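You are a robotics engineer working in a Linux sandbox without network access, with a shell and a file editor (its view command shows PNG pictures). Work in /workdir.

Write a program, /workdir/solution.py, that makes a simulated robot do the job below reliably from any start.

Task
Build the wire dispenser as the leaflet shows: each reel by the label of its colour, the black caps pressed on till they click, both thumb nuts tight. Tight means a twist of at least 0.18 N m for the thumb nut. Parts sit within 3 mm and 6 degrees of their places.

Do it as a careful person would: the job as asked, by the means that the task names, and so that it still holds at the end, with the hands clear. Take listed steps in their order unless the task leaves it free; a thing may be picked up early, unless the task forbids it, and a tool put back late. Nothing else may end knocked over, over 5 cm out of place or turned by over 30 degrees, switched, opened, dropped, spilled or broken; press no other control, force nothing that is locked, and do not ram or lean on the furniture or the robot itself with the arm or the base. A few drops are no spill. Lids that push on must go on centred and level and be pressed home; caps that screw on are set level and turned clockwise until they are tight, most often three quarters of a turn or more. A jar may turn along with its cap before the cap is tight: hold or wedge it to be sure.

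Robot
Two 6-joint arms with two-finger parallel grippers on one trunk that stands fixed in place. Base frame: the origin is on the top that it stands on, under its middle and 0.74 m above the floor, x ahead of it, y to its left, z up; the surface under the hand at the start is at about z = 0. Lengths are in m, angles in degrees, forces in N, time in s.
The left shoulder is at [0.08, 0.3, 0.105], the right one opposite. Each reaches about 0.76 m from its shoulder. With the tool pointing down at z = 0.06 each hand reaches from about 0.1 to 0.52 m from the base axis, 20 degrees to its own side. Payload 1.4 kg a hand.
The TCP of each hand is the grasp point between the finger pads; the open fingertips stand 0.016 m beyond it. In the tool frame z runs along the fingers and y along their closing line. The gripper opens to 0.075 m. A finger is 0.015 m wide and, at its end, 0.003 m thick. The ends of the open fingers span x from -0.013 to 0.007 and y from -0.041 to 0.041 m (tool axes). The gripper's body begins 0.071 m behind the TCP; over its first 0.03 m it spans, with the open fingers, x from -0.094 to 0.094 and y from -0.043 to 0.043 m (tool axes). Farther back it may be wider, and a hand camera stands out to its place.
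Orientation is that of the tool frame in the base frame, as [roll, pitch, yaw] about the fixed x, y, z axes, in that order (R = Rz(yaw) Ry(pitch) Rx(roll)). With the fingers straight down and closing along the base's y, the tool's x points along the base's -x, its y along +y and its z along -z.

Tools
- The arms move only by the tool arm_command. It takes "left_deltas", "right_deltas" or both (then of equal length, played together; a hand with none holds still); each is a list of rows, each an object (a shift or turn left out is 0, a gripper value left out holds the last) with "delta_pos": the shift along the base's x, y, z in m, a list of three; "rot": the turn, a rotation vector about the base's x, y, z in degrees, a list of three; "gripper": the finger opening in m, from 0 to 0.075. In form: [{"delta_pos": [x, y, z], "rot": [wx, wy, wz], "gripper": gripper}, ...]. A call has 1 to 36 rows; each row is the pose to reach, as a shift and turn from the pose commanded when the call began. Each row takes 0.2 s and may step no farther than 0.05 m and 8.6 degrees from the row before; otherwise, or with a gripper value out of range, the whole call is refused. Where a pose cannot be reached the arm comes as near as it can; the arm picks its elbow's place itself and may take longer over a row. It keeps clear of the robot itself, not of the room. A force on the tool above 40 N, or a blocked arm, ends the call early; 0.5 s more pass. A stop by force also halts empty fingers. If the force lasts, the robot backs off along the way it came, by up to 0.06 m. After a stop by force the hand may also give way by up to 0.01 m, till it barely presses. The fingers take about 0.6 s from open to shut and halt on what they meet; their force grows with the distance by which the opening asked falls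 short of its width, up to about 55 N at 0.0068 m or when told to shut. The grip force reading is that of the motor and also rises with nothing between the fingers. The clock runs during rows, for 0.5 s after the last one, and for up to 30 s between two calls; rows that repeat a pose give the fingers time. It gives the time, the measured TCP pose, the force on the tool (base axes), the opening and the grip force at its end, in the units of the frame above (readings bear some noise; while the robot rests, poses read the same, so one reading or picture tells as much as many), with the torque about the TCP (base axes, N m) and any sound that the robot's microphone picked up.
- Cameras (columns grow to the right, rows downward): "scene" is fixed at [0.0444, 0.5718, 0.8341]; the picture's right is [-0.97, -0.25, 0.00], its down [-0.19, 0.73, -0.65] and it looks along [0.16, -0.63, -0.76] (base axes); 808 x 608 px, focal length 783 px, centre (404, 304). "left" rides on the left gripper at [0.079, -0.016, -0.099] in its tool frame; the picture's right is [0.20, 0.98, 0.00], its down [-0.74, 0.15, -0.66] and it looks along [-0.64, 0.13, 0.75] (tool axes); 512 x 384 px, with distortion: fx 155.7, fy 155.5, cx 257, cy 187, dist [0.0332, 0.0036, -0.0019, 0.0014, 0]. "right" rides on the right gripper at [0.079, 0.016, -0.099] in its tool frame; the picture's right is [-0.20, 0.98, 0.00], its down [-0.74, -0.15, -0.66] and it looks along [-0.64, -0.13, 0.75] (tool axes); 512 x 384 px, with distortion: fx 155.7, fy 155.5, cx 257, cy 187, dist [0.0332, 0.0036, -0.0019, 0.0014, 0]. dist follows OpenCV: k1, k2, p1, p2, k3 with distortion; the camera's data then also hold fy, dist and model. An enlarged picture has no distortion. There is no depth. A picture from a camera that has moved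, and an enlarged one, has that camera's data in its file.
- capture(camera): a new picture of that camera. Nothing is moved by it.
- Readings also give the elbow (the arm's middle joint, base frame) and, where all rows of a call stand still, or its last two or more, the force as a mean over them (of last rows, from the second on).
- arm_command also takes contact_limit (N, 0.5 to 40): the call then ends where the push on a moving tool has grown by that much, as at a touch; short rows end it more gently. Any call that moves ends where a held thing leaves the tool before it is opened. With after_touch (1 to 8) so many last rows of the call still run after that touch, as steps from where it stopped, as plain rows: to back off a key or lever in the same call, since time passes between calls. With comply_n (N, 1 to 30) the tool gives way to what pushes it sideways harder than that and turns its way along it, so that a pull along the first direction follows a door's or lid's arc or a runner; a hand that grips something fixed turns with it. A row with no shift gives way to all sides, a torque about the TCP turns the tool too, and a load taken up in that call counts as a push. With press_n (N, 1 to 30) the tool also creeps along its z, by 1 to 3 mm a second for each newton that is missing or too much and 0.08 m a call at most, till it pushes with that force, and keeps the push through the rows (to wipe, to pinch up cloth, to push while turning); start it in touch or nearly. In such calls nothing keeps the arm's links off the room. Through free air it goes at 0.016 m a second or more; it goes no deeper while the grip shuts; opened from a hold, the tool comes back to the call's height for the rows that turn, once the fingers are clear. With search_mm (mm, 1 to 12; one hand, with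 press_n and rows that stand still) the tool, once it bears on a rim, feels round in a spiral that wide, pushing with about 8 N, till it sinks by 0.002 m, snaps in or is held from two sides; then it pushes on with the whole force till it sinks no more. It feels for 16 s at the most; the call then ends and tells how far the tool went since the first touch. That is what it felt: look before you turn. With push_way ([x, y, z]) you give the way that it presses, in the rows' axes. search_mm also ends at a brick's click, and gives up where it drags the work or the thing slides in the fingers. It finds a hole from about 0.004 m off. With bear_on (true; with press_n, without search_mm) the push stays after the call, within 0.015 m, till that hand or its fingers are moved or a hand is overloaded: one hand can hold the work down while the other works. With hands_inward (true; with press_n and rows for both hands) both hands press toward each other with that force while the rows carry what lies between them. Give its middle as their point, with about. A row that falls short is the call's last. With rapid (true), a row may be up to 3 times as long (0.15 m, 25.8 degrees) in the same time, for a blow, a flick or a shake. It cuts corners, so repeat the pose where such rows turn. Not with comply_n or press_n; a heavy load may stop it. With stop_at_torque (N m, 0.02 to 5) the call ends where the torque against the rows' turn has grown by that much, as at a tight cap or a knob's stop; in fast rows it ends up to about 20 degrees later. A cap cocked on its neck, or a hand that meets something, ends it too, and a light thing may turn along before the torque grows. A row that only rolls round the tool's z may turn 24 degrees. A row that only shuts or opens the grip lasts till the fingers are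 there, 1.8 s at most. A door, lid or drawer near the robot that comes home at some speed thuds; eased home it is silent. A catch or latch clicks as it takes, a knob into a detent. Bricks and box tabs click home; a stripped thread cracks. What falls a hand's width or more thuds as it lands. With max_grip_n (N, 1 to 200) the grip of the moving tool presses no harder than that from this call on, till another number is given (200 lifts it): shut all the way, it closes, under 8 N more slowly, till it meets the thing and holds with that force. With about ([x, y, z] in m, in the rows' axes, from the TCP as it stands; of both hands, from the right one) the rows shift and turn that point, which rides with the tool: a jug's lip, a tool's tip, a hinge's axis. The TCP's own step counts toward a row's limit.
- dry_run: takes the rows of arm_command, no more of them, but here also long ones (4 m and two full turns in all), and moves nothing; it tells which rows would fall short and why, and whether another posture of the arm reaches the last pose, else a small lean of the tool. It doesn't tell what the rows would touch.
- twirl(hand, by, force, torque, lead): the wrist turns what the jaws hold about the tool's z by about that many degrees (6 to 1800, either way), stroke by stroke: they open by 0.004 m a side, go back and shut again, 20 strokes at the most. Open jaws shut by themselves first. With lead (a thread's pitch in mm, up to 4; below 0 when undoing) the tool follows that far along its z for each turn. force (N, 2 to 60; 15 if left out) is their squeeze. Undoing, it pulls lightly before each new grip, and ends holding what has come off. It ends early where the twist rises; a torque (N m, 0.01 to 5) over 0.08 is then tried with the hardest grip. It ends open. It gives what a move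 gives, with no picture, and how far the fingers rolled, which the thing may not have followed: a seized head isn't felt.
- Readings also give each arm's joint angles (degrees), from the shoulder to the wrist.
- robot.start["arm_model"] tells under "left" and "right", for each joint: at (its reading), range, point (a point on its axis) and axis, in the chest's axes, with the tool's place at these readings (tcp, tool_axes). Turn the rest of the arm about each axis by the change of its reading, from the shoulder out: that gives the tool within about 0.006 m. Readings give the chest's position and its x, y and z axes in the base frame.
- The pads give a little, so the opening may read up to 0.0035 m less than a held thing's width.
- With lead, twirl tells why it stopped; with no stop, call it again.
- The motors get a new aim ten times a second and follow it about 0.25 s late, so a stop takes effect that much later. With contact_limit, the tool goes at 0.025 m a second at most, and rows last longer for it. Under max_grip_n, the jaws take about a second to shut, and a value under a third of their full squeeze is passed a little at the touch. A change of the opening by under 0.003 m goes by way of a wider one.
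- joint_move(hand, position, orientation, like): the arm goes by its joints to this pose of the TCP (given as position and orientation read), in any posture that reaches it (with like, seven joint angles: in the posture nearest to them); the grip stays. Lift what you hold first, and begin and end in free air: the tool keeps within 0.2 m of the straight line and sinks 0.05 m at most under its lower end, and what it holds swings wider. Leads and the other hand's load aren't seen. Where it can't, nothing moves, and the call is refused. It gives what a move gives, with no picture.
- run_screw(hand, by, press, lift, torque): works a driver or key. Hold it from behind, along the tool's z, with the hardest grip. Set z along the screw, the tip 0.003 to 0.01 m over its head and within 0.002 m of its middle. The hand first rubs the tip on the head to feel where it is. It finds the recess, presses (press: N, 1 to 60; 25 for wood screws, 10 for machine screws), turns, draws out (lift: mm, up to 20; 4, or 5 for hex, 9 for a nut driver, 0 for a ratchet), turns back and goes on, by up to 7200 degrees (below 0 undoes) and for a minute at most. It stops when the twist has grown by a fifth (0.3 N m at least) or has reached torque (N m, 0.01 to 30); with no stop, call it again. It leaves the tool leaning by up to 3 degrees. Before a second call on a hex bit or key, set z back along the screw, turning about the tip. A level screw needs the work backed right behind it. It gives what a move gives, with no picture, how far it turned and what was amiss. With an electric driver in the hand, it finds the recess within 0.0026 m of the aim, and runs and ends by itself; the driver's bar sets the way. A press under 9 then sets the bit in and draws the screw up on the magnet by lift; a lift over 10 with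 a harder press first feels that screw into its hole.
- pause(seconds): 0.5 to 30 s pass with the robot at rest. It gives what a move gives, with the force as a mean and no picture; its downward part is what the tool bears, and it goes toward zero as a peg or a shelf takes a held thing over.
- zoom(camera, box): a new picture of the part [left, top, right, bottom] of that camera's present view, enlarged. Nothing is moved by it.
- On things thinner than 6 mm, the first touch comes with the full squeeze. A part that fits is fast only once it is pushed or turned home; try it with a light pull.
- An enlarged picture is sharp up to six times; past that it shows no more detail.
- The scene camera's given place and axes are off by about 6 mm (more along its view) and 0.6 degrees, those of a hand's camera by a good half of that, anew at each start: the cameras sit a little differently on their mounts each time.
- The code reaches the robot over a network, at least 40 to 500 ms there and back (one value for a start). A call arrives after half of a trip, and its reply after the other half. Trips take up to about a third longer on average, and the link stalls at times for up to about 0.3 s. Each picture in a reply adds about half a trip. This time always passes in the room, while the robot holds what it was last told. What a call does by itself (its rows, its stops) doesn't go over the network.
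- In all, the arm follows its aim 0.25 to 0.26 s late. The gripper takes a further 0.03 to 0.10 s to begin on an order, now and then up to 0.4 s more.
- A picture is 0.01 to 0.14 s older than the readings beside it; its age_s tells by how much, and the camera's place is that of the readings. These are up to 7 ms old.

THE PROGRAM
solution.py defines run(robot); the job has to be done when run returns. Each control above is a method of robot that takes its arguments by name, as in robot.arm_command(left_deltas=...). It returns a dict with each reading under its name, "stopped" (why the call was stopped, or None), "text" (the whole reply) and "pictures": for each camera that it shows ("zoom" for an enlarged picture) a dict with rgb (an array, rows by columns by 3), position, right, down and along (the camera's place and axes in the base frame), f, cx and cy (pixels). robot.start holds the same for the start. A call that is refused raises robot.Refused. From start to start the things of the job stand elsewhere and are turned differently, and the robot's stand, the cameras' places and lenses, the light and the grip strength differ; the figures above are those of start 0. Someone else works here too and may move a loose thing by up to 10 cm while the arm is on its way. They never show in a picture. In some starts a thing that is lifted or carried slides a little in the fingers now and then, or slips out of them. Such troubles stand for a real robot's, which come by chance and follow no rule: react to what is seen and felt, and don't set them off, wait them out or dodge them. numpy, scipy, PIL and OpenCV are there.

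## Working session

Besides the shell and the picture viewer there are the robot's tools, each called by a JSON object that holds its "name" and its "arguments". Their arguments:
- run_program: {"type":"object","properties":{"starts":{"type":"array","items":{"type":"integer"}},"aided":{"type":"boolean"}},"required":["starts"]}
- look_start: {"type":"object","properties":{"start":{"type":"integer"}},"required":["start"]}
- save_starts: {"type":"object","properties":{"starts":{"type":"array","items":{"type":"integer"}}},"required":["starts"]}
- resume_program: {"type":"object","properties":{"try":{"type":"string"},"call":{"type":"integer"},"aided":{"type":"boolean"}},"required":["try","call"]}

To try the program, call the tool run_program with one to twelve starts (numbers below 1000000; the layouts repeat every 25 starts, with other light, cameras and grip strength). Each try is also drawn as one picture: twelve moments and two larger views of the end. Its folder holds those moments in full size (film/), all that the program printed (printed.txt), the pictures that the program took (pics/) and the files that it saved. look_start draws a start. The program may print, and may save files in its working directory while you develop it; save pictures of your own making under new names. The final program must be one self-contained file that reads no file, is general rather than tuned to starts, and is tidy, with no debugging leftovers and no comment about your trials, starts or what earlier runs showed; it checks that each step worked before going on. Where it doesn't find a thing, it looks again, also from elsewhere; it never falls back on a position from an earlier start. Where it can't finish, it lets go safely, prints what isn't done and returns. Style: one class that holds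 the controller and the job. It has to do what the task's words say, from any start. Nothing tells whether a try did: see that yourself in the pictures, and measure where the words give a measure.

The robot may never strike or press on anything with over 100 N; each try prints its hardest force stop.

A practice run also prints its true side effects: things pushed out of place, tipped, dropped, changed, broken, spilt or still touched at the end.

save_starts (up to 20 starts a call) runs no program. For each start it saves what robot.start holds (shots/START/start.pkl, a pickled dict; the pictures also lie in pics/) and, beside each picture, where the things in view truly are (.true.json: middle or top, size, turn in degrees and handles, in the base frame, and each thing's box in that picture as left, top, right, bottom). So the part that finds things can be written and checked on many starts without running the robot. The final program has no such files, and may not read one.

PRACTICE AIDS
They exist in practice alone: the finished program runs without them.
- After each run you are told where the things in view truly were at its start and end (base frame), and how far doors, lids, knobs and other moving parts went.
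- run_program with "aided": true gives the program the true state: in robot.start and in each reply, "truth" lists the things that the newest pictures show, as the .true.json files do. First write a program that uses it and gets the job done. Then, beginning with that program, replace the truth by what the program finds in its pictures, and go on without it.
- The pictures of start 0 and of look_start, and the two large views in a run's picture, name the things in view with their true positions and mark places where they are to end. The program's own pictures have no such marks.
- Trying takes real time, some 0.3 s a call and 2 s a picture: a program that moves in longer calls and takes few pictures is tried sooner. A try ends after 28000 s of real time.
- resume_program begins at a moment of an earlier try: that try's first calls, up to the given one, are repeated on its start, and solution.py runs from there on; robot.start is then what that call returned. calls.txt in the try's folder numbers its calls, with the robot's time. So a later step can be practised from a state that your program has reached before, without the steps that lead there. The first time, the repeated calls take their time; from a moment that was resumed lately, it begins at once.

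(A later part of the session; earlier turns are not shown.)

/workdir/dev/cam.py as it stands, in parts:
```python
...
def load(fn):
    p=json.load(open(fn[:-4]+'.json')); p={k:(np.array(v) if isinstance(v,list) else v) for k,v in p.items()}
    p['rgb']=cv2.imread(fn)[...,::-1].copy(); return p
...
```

```bash
cd /workdir; cat src/d_robot.py
```

```text
# ---------------------------------------------------------------- the controller and the job

MAP_STEP = 0.003
MAP = ground_grid((0.35, -0.05), (0.45, 0.75), 0, MAP_STEP)
TILES = [(x, y) for x in (0.17, 0.38, 0.59) for y in (-0.57, -0.34, -0.11, 0.12, 0.35)]
TILE_HALF = (0.11, 0.12)


class DispenserBuilder:
    """Drives the robot through the leaflet's steps.  A step that cannot be done raises RuntimeError."""

    def __init__(self, robot):
        self.robot, self.reading = robot, robot.start
        self.arms = {hand: self.describe_arm(hand) for hand in HANDS}
        self.lenses = {name: make_view(picture, np.eye(4)) for name, picture in robot.start["pictures"].items()}
        self.scene_pose = picture_pose(robot.start["pictures"]["scene"])
        self.tables = {}                    # the table's colour in each camera
        self.base = self.base_guess = self.base_shape = None
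        self.labels = tuple(REELS)          # the labels' colours from left to right, once they are read
        self.sightings = []                 # hand camera fits of the base, for calibration
        self.bare = np.zeros(MAP.shape[:2], bool)       # where bare table has been seen
        self.loose = []                     # parts believed to lie about
        self.decoys = []                    # places where a closer look showed no part
        self.fitted = []                    # parts that sit on the base
        self.fallen = set()                 # the names of parts that have slipped from the fingers
        self.held = None
        self.clicked = False                # whether the present part has been heard to snap on

    # ------------------------------------------------------------ readings and motion

    def describe_arm(self, hand):
        model, chest = self.robot.start["arm_model"][hand], np.array(self.robot.start["chest position"])
        axes = np.array(model["axis"])[JOINTS]
        home = frame(model["tcp"] + chest, Rotation.from_matrix(np.array(model["tool_axes"]).T).as_matrix())
        mount = np.linalg.inv(home) @ picture_pose(self.robot.start["pictures"][hand])
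        return SimpleNamespace(
            axes=axes / np.linalg.norm(axes, axis=1, keepdims=True), points=np.array(model["point"])[JOINTS] + chest,
            home_angles=np.radians(model["at"])[JOINTS], home_pose=home, limits=np.radians(model["range"])[JOINTS],
            given_mount=mount, mount=mount, mount_error=np.zeros(6), offsets=np.zeros(6), tips=None, parked=False)

    def call(self, control, **arguments):
        reply = getattr(self.robot, control)(**arguments)
        if "left_position" in reply:
            self.reading = reply
        self.clicked |= "snap" in (reply.get("heard") or "")
        return reply

    def read_pose(self, hand):
        rotation = Rotation.from_euler("xyz", self.reading[hand + "_orientation"], degrees=True)
        return frame(self.reading[hand + "_position"], rotation.as_matrix())

    def true_angles(self, hand, pose=None):
        """Calibrated joint angles.  They come from the pose, which is read more finely than they are."""
        arm, coarse = self.arms[hand], np.radians(self.reading[hand + "_joint angles"])[JOINTS]
        angles = inverse(arm, self.read_pose(hand) if pose is None else pose, coarse)
        return (coarse if angles is None else angles) + arm.offsets

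    def tool(self, hand):
        return forward(self.arms[hand], self.true_angles(hand))[0]

    def opening(self, hand):
        return self.reading[hand + "_width"]

    def path_through(self, hand, poses, stride):
        """Poses, as the arm reads them, that lead through true poses and never dip below a straight line."""
        arm, angles = self.arms[hand], self.true_angles(hand)
        path = [forward(arm, angles - arm.offsets)[0]]
        for pose in poses:
            here, goal = forward(arm, angles)[0], inverse(arm, pose)
            if goal is None:
                raise RuntimeError(f"the {hand} arm cannot reach {pose[:3, 3].round(3)}")
            straight, count = pose[:3, 3] - here[:3, 3], 1
            while True:
                steps = [path[-1]]
                for share in np.arange(1, count + 1) / count:
                    between = angles + share * (goal - angles)
                    error = here[:3, 3] + share * straight - forward(arm, between)[0][:3, 3]
                    error = error if np.linalg.norm(straight) < 0.13 else UP * max(error[2], 0)
                    steps.append(frame(error) @ forward(arm, between - arm.offsets)[0])
                excess = max(max(np.linalg.norm((b - a)[:3, 3]) / stride, angle_between(a, b) / 8) for a, b in zip(steps, steps[1:]))
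                if excess <= 1 and (count > 1 or np.abs(goal - angles).max() < 0.5):
                    break
                count = int(count * max(excess, 1)) + 1
            path, angles = path + steps[1:], goal
        return path

    def move(self, hand, *poses, opening=None, stride=0.04, exact=False, **options):
        """Moves through the poses.

        An exact move ends with every joint turning its usual way, so that friction holds the
        tool back by the same amount each time and drops out of the next move.
        """
        arm = self.arms[hand]
        arm.parked = False
        goal = inverse(arm, poses[-1])
        if exact and goal is not None:
            poses = (*poses[:-1], *(forward(arm, goal + share * WIND_UP)[0] for share in (1, 1, 0.6, 0.3, 0.1, 0)))
        path = self.path_through(hand, poses, stride)
        path += path[-1:] * 3                   # gives the soft joints time to arrive
        for first in range(0, len(path) - 1, 36):
            rows = rows_along(path[first:first + 37])
            if opening is not None:
                rows[0]["gripper"] = float(opening)
            reply = self.call("arm_command", **{hand + "_deltas": rows}, **options)
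            if reply["stopped"] or "out of reach" in reply["text"]:
                break
        return reply

    def miss(self, hand, pose):
        """Where the fingertips are, from where the pose puts them."""
        return place(self.tool(hand), FINGERTIP) - place(pose, FINGERTIP)

    def settle(self, hand, pose, tolerance, tries=3):
        """Comes down on a pose in free air; tells whether the fingertips ended near it."""
        for _ in range(tries):
            self.move(hand, pose, stride=0.02, exact=True)
            trace("    settle", (self.miss(hand, pose) * 1000).round(1))
            if np.linalg.norm(self.miss(hand, pose) * [1, 1, 0.5]) < tolerance:
                break
        return np.linalg.norm(self.miss(hand, pose)) < 0.004

    def grip(self, hand, opening, force=GRIP_FORCE):
        return self.call("arm_command", **{hand + "_deltas": [{"gripper": float(opening)}]}, max_grip_n=force)

    def overhead(self, hand, pose, height, farthest=1.0):
        """The pose with its fingertips at this height at least, changed so that the arm takes it with ease."""
        arm = self.arms[hand]
        distance = distance_of(arm, pose[:3, 3])
        pose = raised(outwards(arm, pose, np.clip(distance, 0.24, farthest) - distance), max(height - place(pose, FINGERTIP)[2], 0))
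        while distance_of(arm, pose[:3, 3]) > 0.3 and not reaches(arm, pose):
            pose = outwards(arm, pose, -0.008)
        return forward(arm, within_limits(arm, inverse(arm, pose)))[0]

    def travel(self, hand, pose, opening=None, height=0.09):
        """Goes up, across and down to the pose, with the other arm out of the way."""
        self.park(HANDS[1 - HANDS.index(hand)])
        self.swing(hand, pose, opening, height)

    def swing(self, hand, pose, opening, height):
        for _ in range(2):
            here = self.tool(hand)
            way = [self.overhead(hand, end, height) for end in (here, pose)]
            if np.linalg.norm(here[:2, 3] - pose[:2, 3]) > 0.1:
                way[1:1] = [self.overhead(hand, end, height, 0.4) for end in (here, pose)]
            self.move(hand, *way, pose, opening=opening, exact=True)
            if np.linalg.norm(self.miss(hand, pose)) < 0.02 or self.lost_grip():
                break

    def park(self, hand):
        arm = self.arms[hand]
        if not arm.parked:
            heading = 110.0 * np.sign(arm.points[0, 1])
            spot = place(level_frame(arm.points[0] * [1, 1, 0], heading), (0.35, 0, 0.15))
            self.swing(hand, frame(spot, tool_rotation(heading, 10)), None, 0.11)
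            arm.parked = True

    # ------------------------------------------------------------ looking

    def look(self, camera, points=None):
        """A view with the camera's true pose; enlarged around the points, if any are given."""
        if points is None:
            picture = self.call("capture", camera=camera)["pictures"][camera]
        else:
            lens = self.lenses[camera]
            lens.pose = self.camera_pose(camera)
            size, pixels = np.array(lens.rgb.shape[1::-1]), project(lens, np.asarray(points).reshape(-1, 3))
            low, high = np.clip(pixels.min(0), 0, size), np.clip(pixels.max(0), 0, size)
            half = size / 2 * np.clip(((high - low) / size).max(), 1 / 6, 0.95)
            middle = np.clip((low + high) / 2, half, size - half)
            box = np.r_[middle - half, middle + half].round().astype(int).tolist()
            picture = self.call("zoom", camera=camera, box=box)["pictures"]["zoom"]
        view = make_view(picture, self.camera_pose(camera, picture))
        if camera in HANDS:
            view.angles = self.true_angles(camera, self.pictured_pose(camera, picture)) - self.arms[camera].offsets
        if self.tables.get(camera) is None and points is None:
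            self.tables[camera] = table_colour(top_view(view, ground_grid((0.3, view.pose[1, 3] * (camera in HANDS)), (0.2, 0.35), 0, 0.005)))
        return view

    def pictured_pose(self, hand, picture):
        return picture_pose(picture) @ np.linalg.inv(self.arms[hand].given_mount)

    def camera_pose(self, camera, picture=None):
        if camera not in HANDS:
            return self.scene_pose
        arm = self.arms[camera]
        return forward(arm, self.true_angles(camera, picture and self.pictured_pose(camera, picture)))[0] @ arm.mount

    def look_over(self, point):
        """Brings the nearer hand's camera high over a point of the table; returns that hand."""
        hand = min(HANDS, key=lambda name: abs(distance_of(self.arms[name], point) - 0.3))
        arm = self.arms[hand]
        distance, azimuth = distance_of(arm, point), azimuth_of(arm, point)
        pose = frame(np.r_[point[:2], 0.14], tool_rotation(azimuth, np.interp(distance, (0.3, 0.6), (4, 25))))
        self.travel(hand, self.overhead(hand, pose, 0.12, 0.38), FULL_OPENING)
        return hand

    # ------------------------------------------------------------ the base and calibration

    def find_base(self):
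        """Finds the base and the order of its labels; returns the scene camera's view of it, if it has one."""
        orders = list(itertools.permutations(REELS))
        for point in (None, (0.3, -0.2), (0.3, 0.1), (0.3, -0.4)):
            camera = "scene" if point is None else self.look_over(np.array(point))
            view = self.look(camera)
            if self.tables[camera] is None:
                continue
            _, pose, self.labels = match_labels(view, self.tables[camera], (0.38, -0.05), (0.15, 0.4), range(-30, 31, 5), orders)
            self.base_shape = base_outline(self.labels)
            view = self.look(camera, box_corners(pose, np.add(BASE_HALF, 0.02), 0))
            fit = fit_outline([view], self.base_shape, pose, pose[:3, 3], [0.01] * 3 + [0.04, 0.04, 0.1], (0.005, 0.003, 0.002, 0.001, 0.001))
            trace("base", camera, self.labels, fit.on_edge.sum(), fit.pose[:3, 3], yaw_of(fit.pose))
            if fit.on_edge.mean() > 0.45:
                self.base = self.base_guess = level_frame(np.r_[fit.pose[:2, 3], BASE_TOP], yaw_of(fit.pose))
                return np.linalg.inv(fit.pose) @ view.pose if camera == "scene" else None
        raise RuntimeError("the dispenser's base was not found")

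    def sight_base(self, hand, views, rough=False):
        """The fit of the base to these views of one moment, or None if they show too little of it."""
        pivot = place(views[0].pose @ np.linalg.inv(self.arms[hand].mount), FINGERTIP)
        if rough:
            yaws = yaw_of(self.base) + np.arange(-8, 9, 2)
            guess = match_labels(views[0], self.tables[hand], self.base[:3, 3], (0.04, 0.04), yaws, [self.labels])[1]
            fit = fit_outline(views, self.base_shape, guess, guess[:3, 3], [0.01] * 3 + [0.06] * 3, (0.008, 0.008, 0.005, 0.003, 0.002, 0.001))
            fit = fit_outline(views, self.base_shape, fit.pose, pivot, [0.01] * 3 + [0.06] * 3, (0.003, 0.002, 0.001, 0.001))
        else:
            fit = fit_outline(views, self.base_shape, self.base, pivot, [0.002] * 3 + [0.006] * 3, (0.007, 0.005, 0.003, 0.002, 0.001, 0.001))
        spread = np.sqrt(np.diag(fit.covariance))
        trace("sight", hand, fit.on_edge.sum(), fit.on_edge[-112:].sum(), (spread * 1000).round(2), (fit.step[:3] * 1000).round(1), np.degrees(fit.step[3:]).round(2))
        return fit if fit.on_edge.sum() > (130 if rough else 50) and spread[:3].max() < 0.003 else None

    def solve_calibration(self):
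        """Fits the base's pose, the joints' offsets and the cameras' mounts to all that was seen."""
        doubt = np.r_[0.015, 0.015, 0.0005, 0.03, np.tile([0.03] * 6 + [0.005] * 6, 2)]
        for _ in range(4):
            origin = self.base[:3, 3]
            state = np.concatenate([origin - self.base_guess[:3, 3], [np.radians(yaw_of(self.base) - yaw_of(self.base_guess))]]
                                   + [np.r_[arm.offsets, arm.mount_error] for arm in self.arms.values()])
            information, pull = np.diag(doubt ** -2), -state / doubt ** 2
            for first, (hand, arm) in zip((4, 16), self.arms.items()):
                for sighting in (sighting for sighting in self.sightings if sighting.hand == hand):
                    tool, axes, points = forward(arm, sighting.angles + arm.offsets)
                    tip, gap = place(tool, FINGERTIP), self.base @ sighting.camera @ np.linalg.inv(tool @ arm.mount)
                    error = np.r_[place(gap, tip) - tip, turn_vector(gap[:3, :3])]
                    jacobian = np.zeros((6, len(state)))
                    jacobian[:3, :3], jacobian[:, 3] = -np.eye(3), -np.r_[np.cross(UP, tip - origin), UP]
                    jacobian[:, first:first + 12] = np.c_[joint_twists(axes, points, tip), np.kron(np.eye(2), tool[:3, :3])]
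                    weight = sighting.weight / (1 + error @ sighting.weight @ error / 20)
                    information += jacobian.T @ weight @ jacobian
                    pull += jacobian.T @ weight @ error
                if arm.tips is not None:
                    shift = np.arange(first + 6, first + 9)
                    information[shift, shift] += 0.0003 ** -2
                    pull[shift] += (FINGERTIP - place(arm.mount, arm.tips)) / 0.0003 ** 2
            step = np.linalg.solve(information, pull)
            self.base = nudged(self.base, np.r_[step[:3], UP * step[3]], origin)
            for arm, change in zip(self.arms.values(), step[4:].reshape(2, 12)):
                arm.offsets, arm.mount_error = arm.offsets + change[:6], arm.mount_error + change[6:]
                arm.mount = nudged(arm.mount, change[6:], FINGERTIP)

    def calibration_poses(self, hand):
        """Varied poses from which the hand camera sees the whole base."""
        arm, middle, poses = self.arms[hand], self.base[:3, 3], []
        for back, side, swing, lean in ((0.06, 0, 0, 5), (0.02, 0.06, -50, 10), (0.02, -0.06, 50, 10), (0.04, 0, 0, 24),
                                        (0.14, 0, 0, -3), (0.07, -0.09, 65, 0), (0.07, 0.09, -65, 0)):
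            heading = azimuth_of(arm, middle)
            spot = place(level_frame(middle * [1, 1, 0], heading), (-back, side, 0.12))
            poses.append(self.overhead(hand, frame(spot, tool_rotation(heading + swing, lean)), 0.1))
        return [pose for pose in poses if reaches(arm, pose)]

    def calibrate(self, hand):
        """Learns where the arm and its fingers truly are by looking at the base from several sides."""
        arm, fingers, seen = self.arms[hand], [], 0
        self.park(HANDS[1 - HANDS.index(hand)])
        for number, pose in enumerate(self.calibration_poses(hand)):
            if number:
                self.move(hand, pose)
            else:
                self.travel(hand, pose, FULL_OPENING)
            wide = self.look(hand)
            views = [self.look(hand, box_corners(self.base, np.add(BASE_HALF, 0.01), 0)), wide]
            fit = self.sight_base(hand, views, rough=True) if self.tables[hand] is not None else None
            if fit is not None:
                seen += 1
                self.sightings.append(SimpleNamespace(
                    hand=hand, angles=wide.angles, camera=np.linalg.inv(fit.pose) @ views[0].pose, wide=wide,
                    weight=np.linalg.inv(fit.covariance + np.diag([0.0005] * 3 + [0.002] * 3) ** 2)))
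            if arm.tips is None:
                view = make_view(self.call("zoom", camera=hand, box=[176, 130, 336, 250])["pictures"]["zoom"], arm.given_mount)
                fingers.append(view.rgb)
                view.rgb = np.max(fingers, 0)       # the fingers stay dark while the background changes
                arm.tips = find_fingertips(view, self.opening(hand)) if len(fingers) > 2 else None
            self.solve_calibration()
        trace("calibrated", hand, np.degrees(arm.offsets).round(2), (arm.mount_error * 1000).round(1), arm.tips is not None and ((place(arm.mount, arm.tips) - FINGERTIP) * 1000).round(1), self.base[:3, 3].round(4), yaw_of(self.base))
        if seen < 3:
            raise RuntimeError(f"the {hand} arm could not be calibrated")

    def get_bearings(self):
        """Ties both arms and all cameras to the dispenser's base, and maps the table."""
        for hand in HANDS:
            self.park(hand)
        scene_from_base = self.find_base()
        for hand in HANDS:
            self.calibrate(hand)
        if scene_from_base is not None:
            self.scene_pose = self.base @ scene_from_base
        for sighting in self.sightings:
            sighting.wide.pose = self.base @ sighting.camera
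            self.note_bare_table(sighting.hand, sighting.wide)
        self.survey()
```

```bash
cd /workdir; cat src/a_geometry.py
```

```text
"""Builds the wire dispenser shown on the leaflet.

The scene camera gives a map of the table.  Each arm is calibrated against the dispenser's
base, then fetches parts under its hand camera and lines them up with their pins by sight.
Lengths are in metres, poses are 4 x 4 matrices in the base frame.
"""
import itertools
from types import SimpleNamespace

import cv2
import numpy as np
from scipy.spatial.transform import Rotation

UP = np.array([0.0, 0.0, 1.0])
HANDS = ("right", "left")
JOINTS = [0, 1, 3, 4, 5, 6]                 # the entries of a joint reading that are real joints

# The hand, in tool axes.
FULL_OPENING = 0.075
FINGERTIP = np.array([0.002, 0.0, 0.0155])  # midway between the tip corners that the camera sees
FINGER = [(0.016, -0.0084, 0.0022, 0.003), (0.0, -0.022, 0.004, 0.006),         # z, least x, most x, thickness
          (-0.014, -0.03, 0.006, 0.0115), (-0.028, -0.035, 0.008, 0.018), (-0.052, -0.094, 0.01, 0.025)]
LINE_OF_SIGHT = [(0.02, 0, -0.024), (0.03, 0, -0.04), (0.04, 0, -0.056)]       # from a part to the hand camera
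WIND_UP = np.radians([0.3, -1.0, -0.9, 1.6, 1.2, 1.6])      # more than each joint's play; it lifts the tool
JOINT_MARGIN = np.radians([5, 5, 16, 2.5, 8, 6])
STRETCHED_WRIST = np.radians(59)            # the straighter the elbow, the less the wrist may bend
LEANS = (-30, -20, -10, 0, 6, 12, 18, 24, 30, 36, 41)
ROLL = (-35, 49)                            # the hand rolls a part over by going from one lean to the other
GRIP_FORCE = 30
NUT_GRIP, NUT_TORQUE = 45, 0.35
STROKE = 90                                 # the hand turns a nut from this far left to this far right

# The dispenser's base.  Its frame lies in the middle of its top face, x towards the spindles.
BASE_TOP = 0.018
BASE_HALF = (0.095, 0.130)
SPINDLES = [(0.048, y) for y in (0.085, 0.0, -0.085)]
PINS = [(-0.041, 0.0), (-0.064, 0.029), (-0.064, -0.029)]
STUDS = [(-0.052, 0.062), (-0.052, -0.062)]
SCREWS = [(x, y) for x in (-0.083, 0.083) for y in (-0.118, 0.118)]
LABEL_X, LABEL_HALF = 0.003, (0.0086, 0.031)
COLLAR_RADIUS, COLLAR_TOP = 0.008, 0.015
SPINDLE_SHOULDER, SPINDLE_TOP, PIN_TOP, STUD_TOP = 0.039, 0.048, 0.015, 0.031


# ---------------------------------------------------------------- geometry and kinematics

def turn(vector):
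    return cv2.Rodrigues(np.asarray(vector, float))[0]


def turn_vector(rotation):
    return Rotation.from_matrix(rotation).as_rotvec()


def frame(position=(0, 0, 0), rotation=np.eye(3)):
    pose = np.eye(4)
    pose[:3, :3], pose[:3, 3] = rotation, position
    return pose


def level_frame(position, yaw=0.0):
    return frame(position, turn(UP * np.radians(yaw)))


def yaw_of(pose):
    return np.degrees(np.arctan2(pose[1, 0], pose[0, 0]))


def tilt_of(pose):
    return np.degrees(np.arccos(np.clip(pose[2, 2], -1, 1)))


def angle_between(pose, other):
    return np.degrees(np.arccos(np.clip((np.sum(pose[:3, :3] * other[:3, :3]) - 1) / 2, -1, 1)))


def place(pose, points):
    return np.asarray(points) @ pose[:3, :3].T + pose[:3, 3]


def nudged(pose, step, pivot):
    """The pose shifted by step[:3] and turned by step[3:] about the pivot."""
    rotation = turn(step[3:])
    return frame(pivot + step[:3] - rotation @ pivot, rotation) @ pose


def raised(pose, height):
    return frame(UP * height) @ pose


def swept(pose, pivot, degrees, count):
    """The poses that lead round the upright through the pivot."""
    return [nudged(pose, np.r_[0, 0, 0, UP * np.radians(degrees * k / count)], pivot) for k in range(1, count + 1)]


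def tool_rotation(heading, lean):
    """Fingers down, leaning towards the heading, with the hand camera on the other side."""
    return turn(UP * np.radians(heading)) @ turn([0, -np.radians(lean), 0]) @ np.diag([-1.0, 1, -1])


def forward(arm, angles):
    """The tool pose and each joint's axis and point at these joint angles."""
    motion, axes, points = np.eye(4), [], []
    for axis, point, change in zip(arm.axes, arm.points, angles - arm.home_angles):
        axes.append(motion[:3, :3] @ axis)
        points.append(motion[:3, :3] @ point + motion[:3, 3])
        rotation = turn(axis * change)
        motion = motion @ frame(point - rotation @ point, rotation)
    return motion @ arm.home_pose, np.array(axes), np.array(points)


def joint_twists(axes, points, pivot):
    return np.vstack([np.cross(axes, pivot - points).T, axes.T])


def inverse(arm, pose, angles=None):
    """Joint angles for a tool pose, whatever the joint limits; None beyond the arm's length."""
    if angles is None:
        angles = arm.home_angles.copy()
        out = pose[:2, 3] - arm.points[0, :2]
        azimuth = np.arctan2(out[1], out[0])
        roll = (np.arctan2(-pose[0, 1], pose[1, 1]) - azimuth + np.pi) % (2 * np.pi) - np.pi
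        angles[:] = azimuth * arm.axes[0, 2], 0.4, 1.3, 1.3, np.pi / 2, roll * arm.axes[5, 2]
    weight = np.array([1, 1, 1, 0.2, 0.2, 0.2])
    for _ in range(14):
        now, axes, points = forward(arm, angles)
        spin = cv2.Rodrigues(pose[:3, :3] @ now[:3, :3].T)[0].ravel()
        error = np.r_[pose[:3, 3] - now[:3, 3], spin] * weight
        if np.abs(error).max() < 1e-5:
            return angles
        jacobian = joint_twists(axes, points, now[:3, 3]) * weight[:, None]
        step = np.linalg.solve(jacobian.T @ jacobian + 1e-6 * np.eye(6), jacobian.T @ error)
        angles = angles + step * min(1.0, 0.5 / np.abs(step).max())
    return None


def within_limits(arm, angles):
    return np.clip(angles, arm.limits[:, 0] + JOINT_MARGIN + arm.offsets, arm.limits[:, 1] - JOINT_MARGIN + arm.offsets)


def reaches(arm, pose):
    """Whether the arm can truly take this pose, with some room left in every joint."""
    angles = inverse(arm, pose)
    if angles is None:
        return False
    elbow, wrist = (angles - arm.offsets)[2:4]
    return wrist - elbow / 2 < STRETCHED_WRIST and np.allclose(angles, within_limits(arm, angles))


def clearance(arm, pose, opening):
    """How far the hand keeps from the robot's own body at this pose; -inf if it is out of reach."""
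    if not reaches(arm, pose):
        return -np.inf
    read, _, joints = forward(arm, inverse(arm, pose) - arm.offsets)
    balls = np.array([(0.08, -0.019 * np.sign(joints[0, 1]), -0.119, 0.022)] + [      # x, y, z and radius
        (x, side * y, z, radius) for side in (-1, 1) for x, y, z, radius in
        ((-0.004, opening / 2 - 0.003, 0.001, 0.018), (0, opening / 2 + 0.017, -0.06, 0.017), (-0.05, 0.033, -0.068, 0.038))])
    balls, radii = place(read, balls[:, :3]), balls[:, 3]
    rods = [(joints[1], joints[2], 0.041), (0 * UP, 0.3 * UP, 0.033)]           # the upper arm and the trunk
    for foot in joints[0] * np.array([[1, 1, 0], [1, -1, 0]]):
        rods += [(foot, foot + 0.122 * UP, 0.047), (foot + [0, -0.07, 0.045], foot + [0, 0.07, 0.045], 0.039)]
    gaps = []
    for start, end, radius in rods:
        share = np.clip((balls - start) @ (end - start) / np.sum((end - start) ** 2), 0, 1)
        gaps.append(np.linalg.norm(balls - start - np.outer(share, end - start), axis=1) - radius - radii)
    return np.min(gaps)


def azimuth_of(arm, point):
    out = point[:2] - arm.points[0, :2]
    return np.degrees(np.arctan2(out[1], out[0]))


def distance_of(arm, point):
    return np.linalg.norm(point[..., :2] - arm.points[0, :2], axis=-1)


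def outwards(arm, pose, length):
    """The pose moved away from the arm's foot."""
    out = np.r_[pose[:2, 3] - arm.points[0, :2], 0]
    return frame(length * out / np.linalg.norm(out)) @ pose


def wrapped(degrees, period=360):
    return (degrees + period / 2) % period - period / 2


def box_corners(pose, half, height):
    return place(pose, [(a * half[0], b * half[1], z) for a in (-1, 1) for b in (-1, 1) for z in (0, height)])


def rows_along(path):
    """The rows of an arm command that lead from the path's first pose through the others."""
    return [{"delta_pos": (pose[:3, 3] - path[0][:3, 3]).tolist(),
             "rot": np.degrees(turn_vector(pose[:3, :3] @ path[0][:3, :3].T)).tolist()} for pose in path[1:]]


def hand_points(opening):
    """Points on the fingers, the gripper's body, its camera and the wrist, in tool axes."""
    points = [(x, side * (opening / 2 + y), z) for z, least, most, thickness in FINGER
              for x in np.linspace(least, most, 3) for y in (0, thickness) for side in (-1, 1)]
    points += [(x, y, -0.062) for x in (-0.1, -0.07, -0.03, 0.02) for y in (-0.05, 0, 0.05)]
    points += [(x, y, z) for x, z in ((0.06, -0.078), (0.095, -0.098), (0.11, -0.125)) for y in (-0.035, -0.012, 0.012, 0.035)]
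    points += [(x, y, -0.13) for x in (-0.1, -0.044) for y in (-0.04, 0.04)]
    return np.array(points)


def grasp_pose(kind, position, heading, lean):
    """The tool pose that has the part's axis on the finger pads and the tips just above its underside."""
    rotation, (end, least, most, _) = tool_rotation(heading, lean), FINGER[0]
    contact = np.clip(kind.pad_x + 0.0001 * lean, -0.006, -0.0005)
    droop = min(rotation[2, 0] * (x - contact) for x in (least, most))
    return frame(position + UP * (kind.tip_height - droop) - rotation @ [contact, 0, end], rotation)
```

```bash
cd /workdir; cat src/b_vision.py; cat dev/build.py dev/hook.py dev/probe10.py dev/f.sh
```

```text
# ---------------------------------------------------------------- pictures

def picture_pose(picture):
    axes = np.array([picture["right"], picture["down"], picture["along"]]).T
    return frame(picture["position"], Rotation.from_matrix(axes).as_matrix())


def make_view(picture, pose):
    return SimpleNamespace(rgb=picture["rgb"].astype(np.float32), pose=pose, lens=picture.get("dist"),
                           focal=np.array([picture["f"], picture.get("fy", picture["f"])]),
                           centre=np.array([picture["cx"], picture["cy"]]) - 0.5)


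def project(view, points):
    local = (points - view.pose[:3, 3]) @ view.pose[:3, :3]
    flat = np.clip(local[..., :2] / np.maximum(local[..., 2:], 1e-4), -9, 9)
    if view.lens is not None:
        k1, k2, p1, p2 = view.lens[:4]
        x, y = flat[..., 0], flat[..., 1]
        r2 = x * x + y * y
        gain = 1 + k1 * r2 + k2 * r2 * r2
        flat = np.stack([x * gain + 2 * p1 * x * y + p2 * (r2 + 2 * x * x),
                         y * gain + 2 * p2 * x * y + p1 * (r2 + 2 * y * y)], -1)
    return np.clip(flat * view.focal + view.centre, -9999, 9999)


def sample(view, pixels):
    """Colours at a two-dimensional array of pixels; NaN outside the picture."""
    pixels = pixels.astype(np.float32)
    return cv2.remap(view.rgb, pixels[..., 0], pixels[..., 1], cv2.INTER_LINEAR, borderValue=(np.nan,) * 3)


def ground_grid(centre, half, height, step):
    xs, ys = (centre[k] + np.arange(-half[k], half[k] + step / 2, step) for k in (0, 1))
    return np.stack([*np.meshgrid(xs, ys, indexing="ij"), np.full((len(xs), len(ys)), height)], -1)


def top_view(view, grid):
    return sample(view, project(view, grid))


def table_colour(colours):
    """The commonest colour among those that could be the table's pale wood."""
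    colours = colours.reshape(-1, 3)
    red, green, blue = colours.T
    pale = (red > 1.25 * blue) & (green > 0.72 * red) & (green < 1.08 * red) & (red > 60)
    return np.median(colours[pale], 0) if pale.sum() > 200 else None


def shades(colours, table):
    """Logarithms of brightness, redness and blueness, each relative to the table."""
    logs = np.log((np.nan_to_num(colours, nan=0.0) + 4) / (table + 4))
    return np.stack([logs[..., 1], logs[..., 0] - logs[..., 1], logs[..., 2] - logs[..., 1]], -1)


# ---------------------------------------------------------------- fitting outlines to edges

CONTRAST = {"blue": (-1, 0, 1), "green": (-1, 1, 0), "red": (1, -1, 0), "metal": (-0.3, 0, 1)}
EITHER_WAY = (0, 0, 0)


def circle(centre, radius, count):
    angles = np.arange(count) * 2 * np.pi / count
    outward = np.c_[np.cos(angles), np.sin(angles), np.zeros(count)]
    return np.asarray(centre) + radius * outward, outward


def rectangle(centre, half, step):
    points, outward = [], []
    for axis, side in itertools.product((0, 1), (-1, 1)):
        normal, along = np.eye(3)[axis] * side, np.eye(3)[1 - axis]
        reach = half[1 - axis] - 0.002
        for shift in np.linspace(-reach, reach, int(2 * reach / step) + 2):
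            points.append(np.asarray(centre) + normal * half[axis] + along * shift)
            outward.append(normal)
    return np.array(points), np.array(outward)


def outline(*curves):
    """Joins curves (points, outward directions, colour weights that fall outwards)."""
    return SimpleNamespace(points=np.vstack([c[0] for c in curves]), outward=np.vstack([c[1] for c in curves]),
                           contrast=np.vstack([np.tile(c[2], (len(c[0]), 1)) for c in curves]).astype(float),
                           curve=np.repeat(np.arange(len(curves)), [len(c[0]) for c in curves]))


def base_outline(labels):
    curves = [(*rectangle((LABEL_X, y, 0.0003), LABEL_HALF, 0.003), CONTRAST[colour])
              for colour, (_, y) in zip(labels, SPINDLES)]
    curves += [(*circle((x, y, 0.0005), 0.004, 16), CONTRAST["metal"]) for x, y in SCREWS]
    curves += [(*circle((x, y, COLLAR_TOP), COLLAR_RADIUS, 24), CONTRAST["metal"]) for x, y in STUDS]
    return outline(*curves)


def find_edges(view, shape, pose, reach):
    """For each outline point, the strongest edge within reach along its normal in the picture.

    Returns edge pixels, normals, pixels per metre and which points have an edge at all.
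    """
    pixels = project(view, place(pose, shape.points))
    along = project(view, place(pose, shape.points + 1e-4 * np.cross(shape.outward, UP))) - pixels
    normals = along[:, ::-1] * [-1, 1] / (np.linalg.norm(along, axis=1, keepdims=True) + 1e-12)
    outward = project(view, place(pose, shape.points + 1e-4 * shape.outward)) - pixels
    normals *= np.sign((outward * normals).sum(1, keepdims=True))
    scale = view.focal[0] / np.maximum((place(pose, shape.points) - view.pose[:3, 3]) @ view.pose[:3, 2], 0.02)
    span = np.clip(reach * scale, 2, 30)
    count = int(2 * span.max()) + 4
    steps = np.arange(-count, count + 1) * 0.5
    colours = sample(view, pixels[:, None] + steps[None, :, None] * normals[:, None])
    drop = np.nan_to_num(colours[:, :-4] + colours[:, 1:-3] - colours[:, 3:-1] - colours[:, 4:]) / 2
    drop /= np.nan_to_num(colours[:, 2:-2]).mean((1, 2), keepdims=True) + 10
    either_way = ~shape.contrast.any(1, keepdims=True)
    strength = np.where(either_way, np.linalg.norm(drop, axis=2), (drop * shape.contrast[:, None]).sum(2))
    steps, rows = steps[2:-2], np.arange(len(pixels))
    best = np.where(np.abs(steps) <= span[:, None], strength, -9).argmax(1)
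    before, peak, after = (strength[rows, best + k] for k in (-1, 0, 1))
    shift = steps[best] + 0.5 * np.clip(0.5 * (before - after) / np.minimum(before - 2 * peak + after, -1e-6), -0.5, 0.5)
    found = (peak > 0.06) & (peak >= before) & (peak >= after) & np.isfinite(colours[:, count, 0])
    return pixels + shift[:, None] * normals, normals, scale, found


def fit_outline(views, shape, guess, pivot, doubt, reaches_out, start=None, rough=0.0):
    """Fits an outline's pose to the views.

    doubt holds the guess's standard deviations (shifts of the pivot, then turns).  The result
    has the pose, its covariance and which outline points lie on an edge.
    """
    prior, step = np.diag(np.asarray(doubt, float) ** -2), np.zeros(6) if start is None else start.copy()
    for reach in reaches_out:
        edges = [find_edges(view, shape, nudged(guess, step, pivot), reach) for view in views]
        pixel = np.concatenate([1 / edge[2] for edge in edges])
        found = np.concatenate([edge[3] for edge in edges])
        noise = 0.5 * pixel + 0.00005 + rough

        def misses(at):
            points = place(nudged(guess, at, pivot), shape.points)
            return pixel * np.concatenate([((project(view, points) - edge[0]) * edge[1]).sum(1)
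                                           for view, edge in zip(views, edges)])

        miss = misses(step)
        jacobian = np.array([(misses(step + 1e-6 * axis) - miss) / 1e-6 for axis in np.eye(6)]).T
        for _ in range(4):
            weight = found / (1 + (miss / np.maximum(noise, reach / 4)) ** 2) ** 2 / (2 * noise + reach / 4) ** 2
            information = jacobian.T @ (jacobian * weight[:, None]) + prior
            change = -np.linalg.solve(information, jacobian.T @ (weight * miss) + prior @ step)
            step, miss = step + change, miss + jacobian @ change
    on_edge = (found & (np.abs(miss) < 2 * noise)).reshape(len(views), -1).any(0)
    return SimpleNamespace(pose=nudged(guess, step, pivot), on_edge=on_edge, step=step,
                           covariance=np.linalg.inv(information - prior + 1e-3 * prior))


# ---------------------------------------------------------------- finding the dispenser's base

def label_maps(colours, table):
    _, redness, blueness = np.moveaxis(shades(colours, table), -1, 0)
    return {"blue": np.clip((blueness - 0.6) * 4, 0, 1) * (redness < -0.3),
            "green": np.clip((-redness - 0.4) * 4, 0, 1) * (blueness < 0.45),
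            "red": np.clip((redness - 0.5) * 4, 0, 1) * (blueness > 0.1)}


def match_labels(view, table, centre, half, yaws, orders):
    """The best match of the row of three labels: its score, level pose and order of colours."""
    step = 0.002
    grid = ground_grid(centre, np.add(half, 0.13), BASE_TOP, step)
    maps = {name: cv2.dilate(m.astype(np.float32), np.ones((2, 2))) for name, m in label_maps(top_view(view, grid), table).items()}
    best = (-np.inf, None, None)
    for yaw in yaws:
        scores = {}
        for slot, (_, y) in enumerate(SPINDLES):
            corners = [(LABEL_X + a * LABEL_HALF[0], y + b * LABEL_HALF[1], 0) for a, b in ((1, 1), (1, -1), (-1, -1), (-1, 1))]
            mask = np.zeros((131, 131), np.float32)
            cv2.fillPoly(mask, [np.round(place(level_frame((0, 0, 0), yaw), corners)[:, 1::-1] / step + 65).astype(np.int32)], 1)
            mask = (1.7 * mask - 0.7 * cv2.dilate(mask, np.ones((9, 9)))) / mask.sum()
            for colour in {order[slot] for order in orders}:
                scores[slot, colour] = cv2.matchTemplate(maps[colour], mask, cv2.TM_CCORR)
        for order in orders:
            _, score, _, (column, row) = cv2.minMaxLoc(sum(scores[key] for key in enumerate(order)) / 3)
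            if score > best[0]:
                best = (score, level_frame(grid[row + 65, column + 65], yaw), order)
    return best


def find_fingertips(view, opening):
    """The point FINGERTIP in camera axes, from a view in tool axes; None if the tips are unclear."""
    brightness = cv2.GaussianBlur(view.rgb[..., 0], (0, 0), 1.0)
    across = np.array([0, opening / 2 + 0.0022, 0])
    rays = []
    for side in (1, -1):
        marks = np.array([[0, 0, 0], [-0.003, side * 0.006, -0.03], [-0.008, 0, -0.045]])
        tip, shaft, inside = project(view, FINGERTIP + side * across + marks)
        column, row = np.clip(np.round(inside).astype(int), 4, np.subtract(brightness.shape[::-1], 5))
        dark = np.median(brightness[row - 4:row + 5, column - 4:column + 5])
        light = np.percentile(brightness[:max(int(tip[1]), 20)], 30)
        mask = cv2.morphologyEx((brightness < (dark + light) / 2).astype(np.uint8), cv2.MORPH_OPEN, np.ones((3, 3)))
        parts = cv2.connectedComponents(mask)[1]
        pixels = np.argwhere(parts == parts[row, column])[:, ::-1]
        pixels = pixels[np.linalg.norm(pixels - tip, axis=1) < 0.016 * view.focal[0] / 0.14]
        if not mask[row, column] or light < 1.5 * dark or len(pixels) < 50:
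            return None
        extent = pixels @ ((tip - shaft) / np.linalg.norm(tip - shaft))
        end = pixels[extent > extent.max() - 3]
        if len(end) > 45:
            return None
        rays.append(np.r_[(end.mean(0) - view.centre) / view.focal, 1])
    depths = np.linalg.lstsq(np.c_[rays[0], -rays[1]], 2 * across @ view.pose[:3, :3], rcond=None)[0]
    middle = (depths[0] * rays[0] + depths[1] * rays[1]) / 2
    return middle if np.linalg.norm(place(view.pose, middle) - FINGERTIP) < 0.02 else None


"""build.py [dev files...]: with no arguments the trace() lines are dropped (final build)."""
import sys,glob,re
src=''.join(open(f).read() for f in sorted(glob.glob('/workdir/src/*.py')))
if len(sys.argv)==1: src=''.join(l for l in src.splitlines(True) if not l.strip().startswith('trace('))
for f in sys.argv[1:]: src+=open('/workdir/dev/'+f+'.py').read()
open('/workdir/solution.py','w').write(src); compile(src,'solution.py','exec')

# ---- practice logging
import pickle as _pickle, traceback as _tb, re as _re, time as _time
_ST0={}; _LOG=[]; _NOTES=[]; _PIC=[0]
_call=DispenserBuilder.call
def _logged(self,control,**k):
    r=_call(self,control,**k)
    rr=dict(r); rr['pictures']={c:{a:b for a,b in p.items() if a!='rgb'} for c,p in r['pictures'].items()}
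    _LOG.append((control,k,rr))
    extra=[l for l in r['text'].split('\n') if not l.startswith(('left_','right_','chest','time','left joints','right joints','stops so far'))]
    if control not in('zoom','capture','dry_run') and (extra or r['stopped']): print(f'  #{len(_LOG)} t={r.get("time")} {control}:',str(r['stopped'])[:30],'|',' | '.join(extra)[:500])
    return r
DispenserBuilder.call=_logged
def note(**k): _NOTES.append(dict(k,call=len(_LOG)))
def trace(*a): print(f'[{len(_LOG)}]',*a)
_init=DispenserBuilder.__init__
def _init2(self,robot): _init(self,robot); _S.append(self)
_S=[]; DispenserBuilder.__init__=_init2
_run=run
def run(robot):
    np.set_printoptions(suppress=True,linewidth=200,legacy='1.25')
    try: _run(robot)
    except Exception: print(_tb.format_exc())
    finally:
        st=_ST0 or dict(robot.start)
        s=_S[0]; _NOTES.append(dict(what='state',arms=s.arms,base=s.base,bare=s.bare,tables=s.tables,scene=s.scene_pose,labels=s.labels))
        _pickle.dump((st,_LOG,_NOTES),open('log.pkl','wb'))
        print('cpu',round(_time.process_time())); print("."*1200)

def _truth(b,name):
    return [((place(np.linalg.inv(b.base),t['centre'])*1000).round().astype(int).tolist(),t.get('tilt')) for t in _LOG[-1][2].get('truth') or [] if name[-3:]==t['name'][-3:] and ('reel' not in t['name'] or name[:3] in t['name'])]
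def _probe(robot):
    b=DispenserBuilder(robot); b.get_bearings()
    rng=np.random.default_rng(int(abs(b.base[1,3])*1e6))
    _search=b.search
    def search(kind):
        for k,least in enumerate(_search(kind)):
            if kind.name in b.fallen and k>7:
                b.survey(); yield .45
                return
            yield least
    b.search=search
    steps=b.steps()
    if rng.random()<.34:
        trace('MODE rolls')
        for index,rolls in ((3,2),(6,1),(4,1),(9,1),(13,1),(5,2),(6,2),(13,3)):
            if b.reading['time']>1350: break
            step=steps[index]; trace('=====',step.kind.name,rolls,b.reading['time'])
            try:
                b.fetch(step); hand=b.held.hand
                part=b.set_aside({hand},(-75,75,-90,90),ROLL)
                for k in range(rolls):
                    if part is None: break
                    if k==2: part.kind=INVERTED[part.kind.name]
                    part=b.roll(hand,part,yaw_of(part.pose))
                if b.held is not None: b.let_go(.02)
                where=b.tool(hand)[:3,3]*[1,1,0]
                b.note_fall(step.kind); b.look('scene',box_corners(frame(where),(.08,.08),0))
                trace('DROPPED',step.kind.name,where.round(3)); trace('TRUTH',_truth(b,step.kind.name))
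                _likeliest=b.likeliest
                b.likeliest=lambda kind,least:[p for p in b.loose if p.kind.name==kind.name and p.score>least and (kind.wide or np.linalg.norm(p.pose[:2,3]-near[0])<.06)]
                near=[where[:2]]; _down=b.set_down
                def set_down(spot,heading): near[0]=spot[:2]; return _down(spot,heading)
                b.set_down=set_down
                try: b.fetch(step)
                finally: del b.likeliest,b.set_down
                b.measure_held(); trace('RECOVERED',step.kind.name,_truth(b,step.kind.name))
                b.set_aside({b.held.hand})
            except RuntimeError as e:
                trace('FAILED',step.kind.name,e); b.put_away()
        b.withdraw(); return
    _fetch=b.fetch; state={}
    def fetch(step):
        placing=_fetch(step)
        while state.get('drop'):
            state['drop']-=1
            hand=placing.hand; here=b.tool(hand); goal=raised(placing.pose,step.rise+.01)
            pts=[here[:3,3]+(goal[:3,3]-here[:3,3])*s for s in np.linspace(0,.97,40)]
            pts=[p for p in pts if b.over_base(p,.012)] or [goal[:3,3]]
            p=pts[rng.integers(len(pts))]+np.r_[rng.normal(0,.012,2),0]
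            b.travel(hand,b.overhead(hand,frame(np.r_[p[:2],0],goal[:3,:3]),.09))
            if not b.lost_grip():
                b.held=None; b.grip(hand,step.kind.opening+.004)
            b.held=None
            trace('DROPPED',step.kind.name,(np.linalg.inv(b.base)@b.tool(hand))[:3,3].round(3),b.reading['time'])
            b.move(hand,b.overhead(hand,raised(b.tool(hand),.03),.1))
            box=box_corners(b.base,np.add(BASE_HALF,.05),0)
            b.look(hand,box); note(what='drop',name=step.kind.name,fitted=list(b.fitted),hand=hand)
            b.note_fall(step.kind)
            b.look('scene',box); note(what='dropscene',name=step.kind.name)
            trace('TRUTH',_truth(b,step.kind.name))
            placing=_fetch(step)
            b.measure_held(); trace('RECOVERED',step.kind.name,_truth(b,step.kind.name))
        return placing
    b.fetch=fetch
    for k,step in enumerate(steps[:6]):
        if b.reading['time']>1450: break
        state['drop']=[1,1,2,1,1,2][k]
        trace("=====",step.kind.name,step.seat[:2,3],b.reading["time"])
        try: b.fit(step)
        except RuntimeError as e:
            trace('FAILED',step.kind.name,e)
            try:
                b.put_away()
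                if b.held is not None: b.let_go(.03)
            except RuntimeError: break
    b.withdraw()
_run=_probe
f () 
{ 
    grep -v '^\.\.\.\.' runs/${R:-017}_start$1/printed.txt | awk -v a=$2 -v b=$3 '{ if (match($0,/^\[[0-9]+\]/)) n=substr($0,2,RLENGTH-2)+0; else if (match($0,/^  #[0-9]+/)) n=substr($0,4,RLENGTH-3)+0; if(n>=a&&n<=b) print}' | sed 's/; the commanded pose.*//' | cut -c1-${4:-150}
}
```

```bash
cd /workdir; ls runs/022_start57 runs/022_start62; for s in 57 61 62; do echo == $s; grep -n -i "force\b\|blocked\|lean" runs/022_start$s/printed.txt | grep -v "pushes\|press" | cut -c1-260 | head -12; done
```

```text
runs/022_start57:
calls.txt
film.png
log.pkl
printed.txt
solution.py

runs/022_start62:
calls.txt
film.png
log.pkl
printed.txt
solution.py
== 57
246:  #412 t=1186.2 arm_command: None | the right forearm leant on something, up to 8 N
247:  #413 t=1188.3 arm_command: None | the right forearm leant on something, up to 5 N
248:  #414 t=1189.5 arm_command: None | the right forearm leant on something, up to 5 N
256:  #424 t=1212.9 arm_command: None | right hand out of reach, approached as far as the arm can: row 16 (row 16: the arm would meet the robot's body; short by 0.004 m and 1.0 degrees) | the right forearm leant on something, up to 29 N
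257:  #425 t=1213.8 arm_command: None | right hand out of reach, approached as far as the arm can: row 1 (row 1: the arm would meet the robot's body; short by 0.007 m and 1.0 degrees) | the right forearm leant on something, up to 29 N
== 61
123:  #258 t=710.5 arm_command: stopped in row 30 (left hand): | stopped in row 30 (left hand): the force on the tool passed its limit at 40 N (the readings are from after the stop); the commanded pose is now the measured one
== 62
149:  #308 t=839.0 arm_command: stopped in row 19 (left hand): | stopped in row 19 (left hand): the force on the tool passed its limit at 56 N (the readings are from after the stop); the commanded pose is now the measured one
150:  #309 t=841.5 arm_command: stopped in row 7 (left hand):  | stopped in row 7 (left hand): the force on the tool passed its limit at 47 N (the readings are from after the stop); the commanded pose is now the measured one
152:  #311 t=843.7 arm_command: stopped in row 4 (left hand):  | stopped in row 4 (left hand): the force on the tool passed its limit at 60 N (the readings are from after the stop); the commanded pose is now the measured one
```

```bash
cd /workdir; python3 - <<'E'
import pickle,numpy as np
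st=pickle.load(open('shots/0/start.pkl','rb'))
m=st['arm_model']['right']
for k in m: print(k,np.round(m[k],3).tolist())
E
```

```text
at [0.21, 24.86, 0.0, 72.8, 81.99, 89.52, 0.67]
range [[-148.0, 173.0], [-88.0, 118.0], [0.0, 0.0], [2.0, 175.0], [-88.0, 88.0], [2.0, 178.0], [-118.0, 118.0]]
point [[0.06, -0.3, -0.041], [0.08, -0.3, 0.0], [0.08, -0.3, 0.0], [0.191, -0.3, 0.24], [0.442, -0.299, 0.266], [0.482, -0.298, 0.193], [0.442, -0.298, 0.157]]
axis [[0.0, 0.0, 1.0], [-0.004, 1.0, 0.0], [0.0, 0.0, 0.0], [-0.004, 1.0, 0.0], [-0.004, 1.0, 0.0], [-1.0, -0.004, -0.006], [0.006, 0.008, -1.0]]Traceback (most recent call last):
  File "<stdin>", line 4, in <module>
    return _wrapfunc(a, 'round', decimals=decimals, out=out)
    return _wrapit(obj, method, *args, **kwds)
    result = getattr(arr, method)(*args, **kwds)
numpy._core._exceptions._UFuncOutputCastingError: Cannot cast ufunc 'multiply' output from dtype('float64') to dtype('bool') with casting rule 'same_kind'
```

```bash
cd /workdir; . dev/f.sh; export R=022; f 61 236 266 200; echo; f 62 285 320 200; echo; f 57 395 430 220
```

```text
[236] loose black cap 0.89 [239.5  84.1  -0.1] [-1.8  0.3 -0.1] pitch 90 21.9
[237]     settle [ 0.2 -0.2 -1.9]
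[238]     down [ 1.1 -1.4  1.8]
[239]     down [-0.6 -0.6 -0.8]
[240] take 25 -35 0.0211 [-3.4, 2.7, 1.4]
[242] held 0.99 0 [-7.9 -0.  20.3] [ 1.7 -0.   0.6] 3.2
[247] pick black cap [0.243 0.084 0.   ] left -50 12 0.01 direct
[250] loose black cap 0.86 [245.5  81.6  -1. ] [-3.2  2.7 -1. ] inverted 0.0
[252] loose black cap 0.84 [245.4  82.   -1.2] [-0.1  0.4 -0.2] inverted 0.0
[253]     settle [-0.9 -1.2  0.8]
[254]     settle [-1.1  0.8 -0.6]
[255]     down [ 1.  -1.2  0.2]
[256] take -50 12 0.0212 [-1.8, 3.0, -0.1]
[257] aside -0.19 [0.206 0.442 0.   ] 119
  #258 t=710.5 arm_command: stopped in row 30 (left hand): | stopped in row 30 (left hand): the force on the tool passed its limit at 40 N (the readings are from after the stop)
[260] held 0.97 0 [ 0.7 -0.1 15.9] [ 0.5 -0.1 -2.3] 3.9
[266] loose black cap 0.92 [208.  437.5   0. ] [ 2.8 -3.4  0. ] inverted 119.2

[286] loose black cap 0.91 [333.3 194.2  -0.3] [-0.3  0.2  0.1] up 0.0
[287]     settle [ 0.5 -0.1  0.2]
[288]     down [-0.5 -0.7 -0.1]
[289] take -21 12 0.0209 [1.9, -1.3, 5.6]
[291] held 0.97 0 [-0.9 -0.2 19.8] [ 0.3 -0.2 -0.5] 0.5
[291] RECOVERED black cap [([-34, 221, 25], 0), ([-25, -189, -10], 0), ([-9, -234, -10], 0)]
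[291] aside -0.52 [0.332 0.19  0.   ] -22
[293] held 0.95 0 [-0.9 -0.1 19.8] [ 0.  0. -0.] 0.1
[297] ===== green reel 1 809.8
[297] pick green reel [0.422 0.33  0.   ] left 35 18 0.09 direct
[300] loose green reel 0.94 [423.  333.9  -1.3] [ 1.  -0.1 -1.3] up 0.0
[302] loose green reel 0.95 [422.7 333.4  -1.6] [-0.3 -0.5 -0.2] up 0.0
[303]     settle [1.  0.5 0.5]
[304]     settle [-0.4 -0.5  0.7]
[305]     down [-0.6  0.5 -1.1]
[306] take 20 18 0.0545 [-4.0, -0.4, 0.1]
[307] aside -0.3 [0.278 0.352 0.   ] -62
  #308 t=839.0 arm_command: stopped in row 19 (left hand): | stopped in row 19 (left hand): the force on the tool passed its limit at 56 N (the readings are from after the stop)
  #309 t=841.5 arm_command: stopped in row 7 (left hand):  | stopped in row 7 (left hand): the force on the tool passed its limit at 47 N (the readings are from after the stop)
[310] held 0.88 0 [-1.5 -0.2 14.8] [-0.6 -0.2 -3.2] 0.7
  #311 t=843.7 arm_command: stopped in row 4 (left hand):  | stopped in row 4 (left hand): the force on the tool passed its limit at 60 N (the readings are from after the stop)
[316] loose green reel 0.12 [273.7 344.5  -0. ] [ 3.8 -6.  -0. ] up -61.6

[395] take 65 6 0.0543 [0.4, 1.9, 1.5]
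[396] aside -0.09 [ 0.134 -0.098  0.   ] -5
[398] held 0.87 0 [-1.3  0.4 16.9] [ 0.2  0.4 -0.8] 0.3
[404] loose blue reel 0.91 [ 134.5 -100.4    1.5] [-1.1 -1.   1.5] inverted -5.1
[405]     settle [ 1.3 -0.2  0.7]
[406]     settle [ 0.1  0.3 -0.5]
[407]     down [-1.2 -0.2 -1.3]
[408] take -5 -35 0.0526 [1.5, 0.0, 1.7]
[410] held 0.89 0 [-7.8  0.2 16. ] [ 0.1  0.2 -0.6] 0.3
  #412 t=1186.2 arm_command: None | the right forearm leant on something, up to 8 N
  #413 t=1188.3 arm_command: None | the right forearm leant on something, up to 5 N
  #414 t=1189.5 arm_command: None | the right forearm leant on something, up to 5 N
  #416 t=1194.0 arm_command: None | right hand out of reach, approached as far as the arm can: row 6 (row 6: joint 4 at its end (1 is at the shoulder); short by 0.002 m and 4.0 degrees)
[417] loose blue reel 0.89 [ 138.2 -103.9    3.1] [ 2.4 -2.5  3.1] pitch 90 -8.3
[418]     settle [-4.2 -2.7  0.6]
[419]     settle [ 0.4 -0.1  1.3]
[420]     down [-0.2  0.1 -0.5]
[421] take -5 -35 0.0544 [0.6, 0.2, 2.9]
[423] held 0.96 0 [-19.6   0.1  33.5] [-0.7  0.1 -0.7] 2.0
  #424 t=1212.9 arm_command: None | right hand out of reach, approached as far as the arm can: row 16 (row 16: the arm would meet the robot's body; short by 0.004 m and 1.0 degrees) | the right forearm leant on something
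  #425 t=1213.8 arm_command: None | right hand out of reach, approached as far as the arm can: row 1 (row 1: the arm would meet the robot's body; short by 0.007 m and 1.0 degrees) | the right forearm leant on something, 
  #426 t=1214.7 arm_command: None | right hand out of reach, approached as far as the arm can: row 1 (row 1: the arm would meet the robot's body; short by 0.0 m and 0.0 degrees) | the right forearm leant on something, up
  #427 t=1216.1 arm_command: None | the right forearm leant on something, up to 30 N | hardest press of base, trunk or arm so far: 31 N
  #428 t=1218.4 arm_command: None | the right forearm leant on something, up to 29 N | hardest press of base, trunk or arm so far: 31 N
[428] pick blue reel [ 0.135 -0.094  0.   ] right 70 6 0.0 direct
  #429 t=1224.1 arm_command: None | hardest press of base, trunk or arm so far: 31 N
```

```bash
cd /workdir; python3 - <<'E'
import pickle,numpy as np,sys
sys.path.insert(0,'dev')
for s,c in ((61,258),(62,308)):
    st,log,notes=pickle.load(open(f'runs/022_start{s}/log.pkl','rb'))
    r=log[c-1][2]; print(s,r['left_position'],r['left_ft_force'])
    seen={}
    for k in range(c+3):
        for t in log[k][2].get('truth') or []:
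            if 'reel' in t['name']: seen[t['name']]=(k,t.get('centre'),t.get('tilt'))
    print(seen)
E
```

```text
61 [0.2155, 0.4411, 0.0715] [-1.6, -1.6, -0.6]
{'blue wire reel': (260, [0.263, 0.482, 0.027], 90), 'green wire reel': (260, [0.552, 0.248, 0.015], 0), 'red wire reel': (260, [0.296, 0.188, 0.015], 0)}
62 [0.2739, 0.3535, 0.0733] [-1.5, -0.9, 5.9]
{'blue wire reel': (310, [0.288, 0.343, 0.027], 90), 'green wire reel': (310, [0.274, 0.348, 0.07], 1), 'red wire reel': (310, [0.245, 0.18, 0.015], 0)}
```

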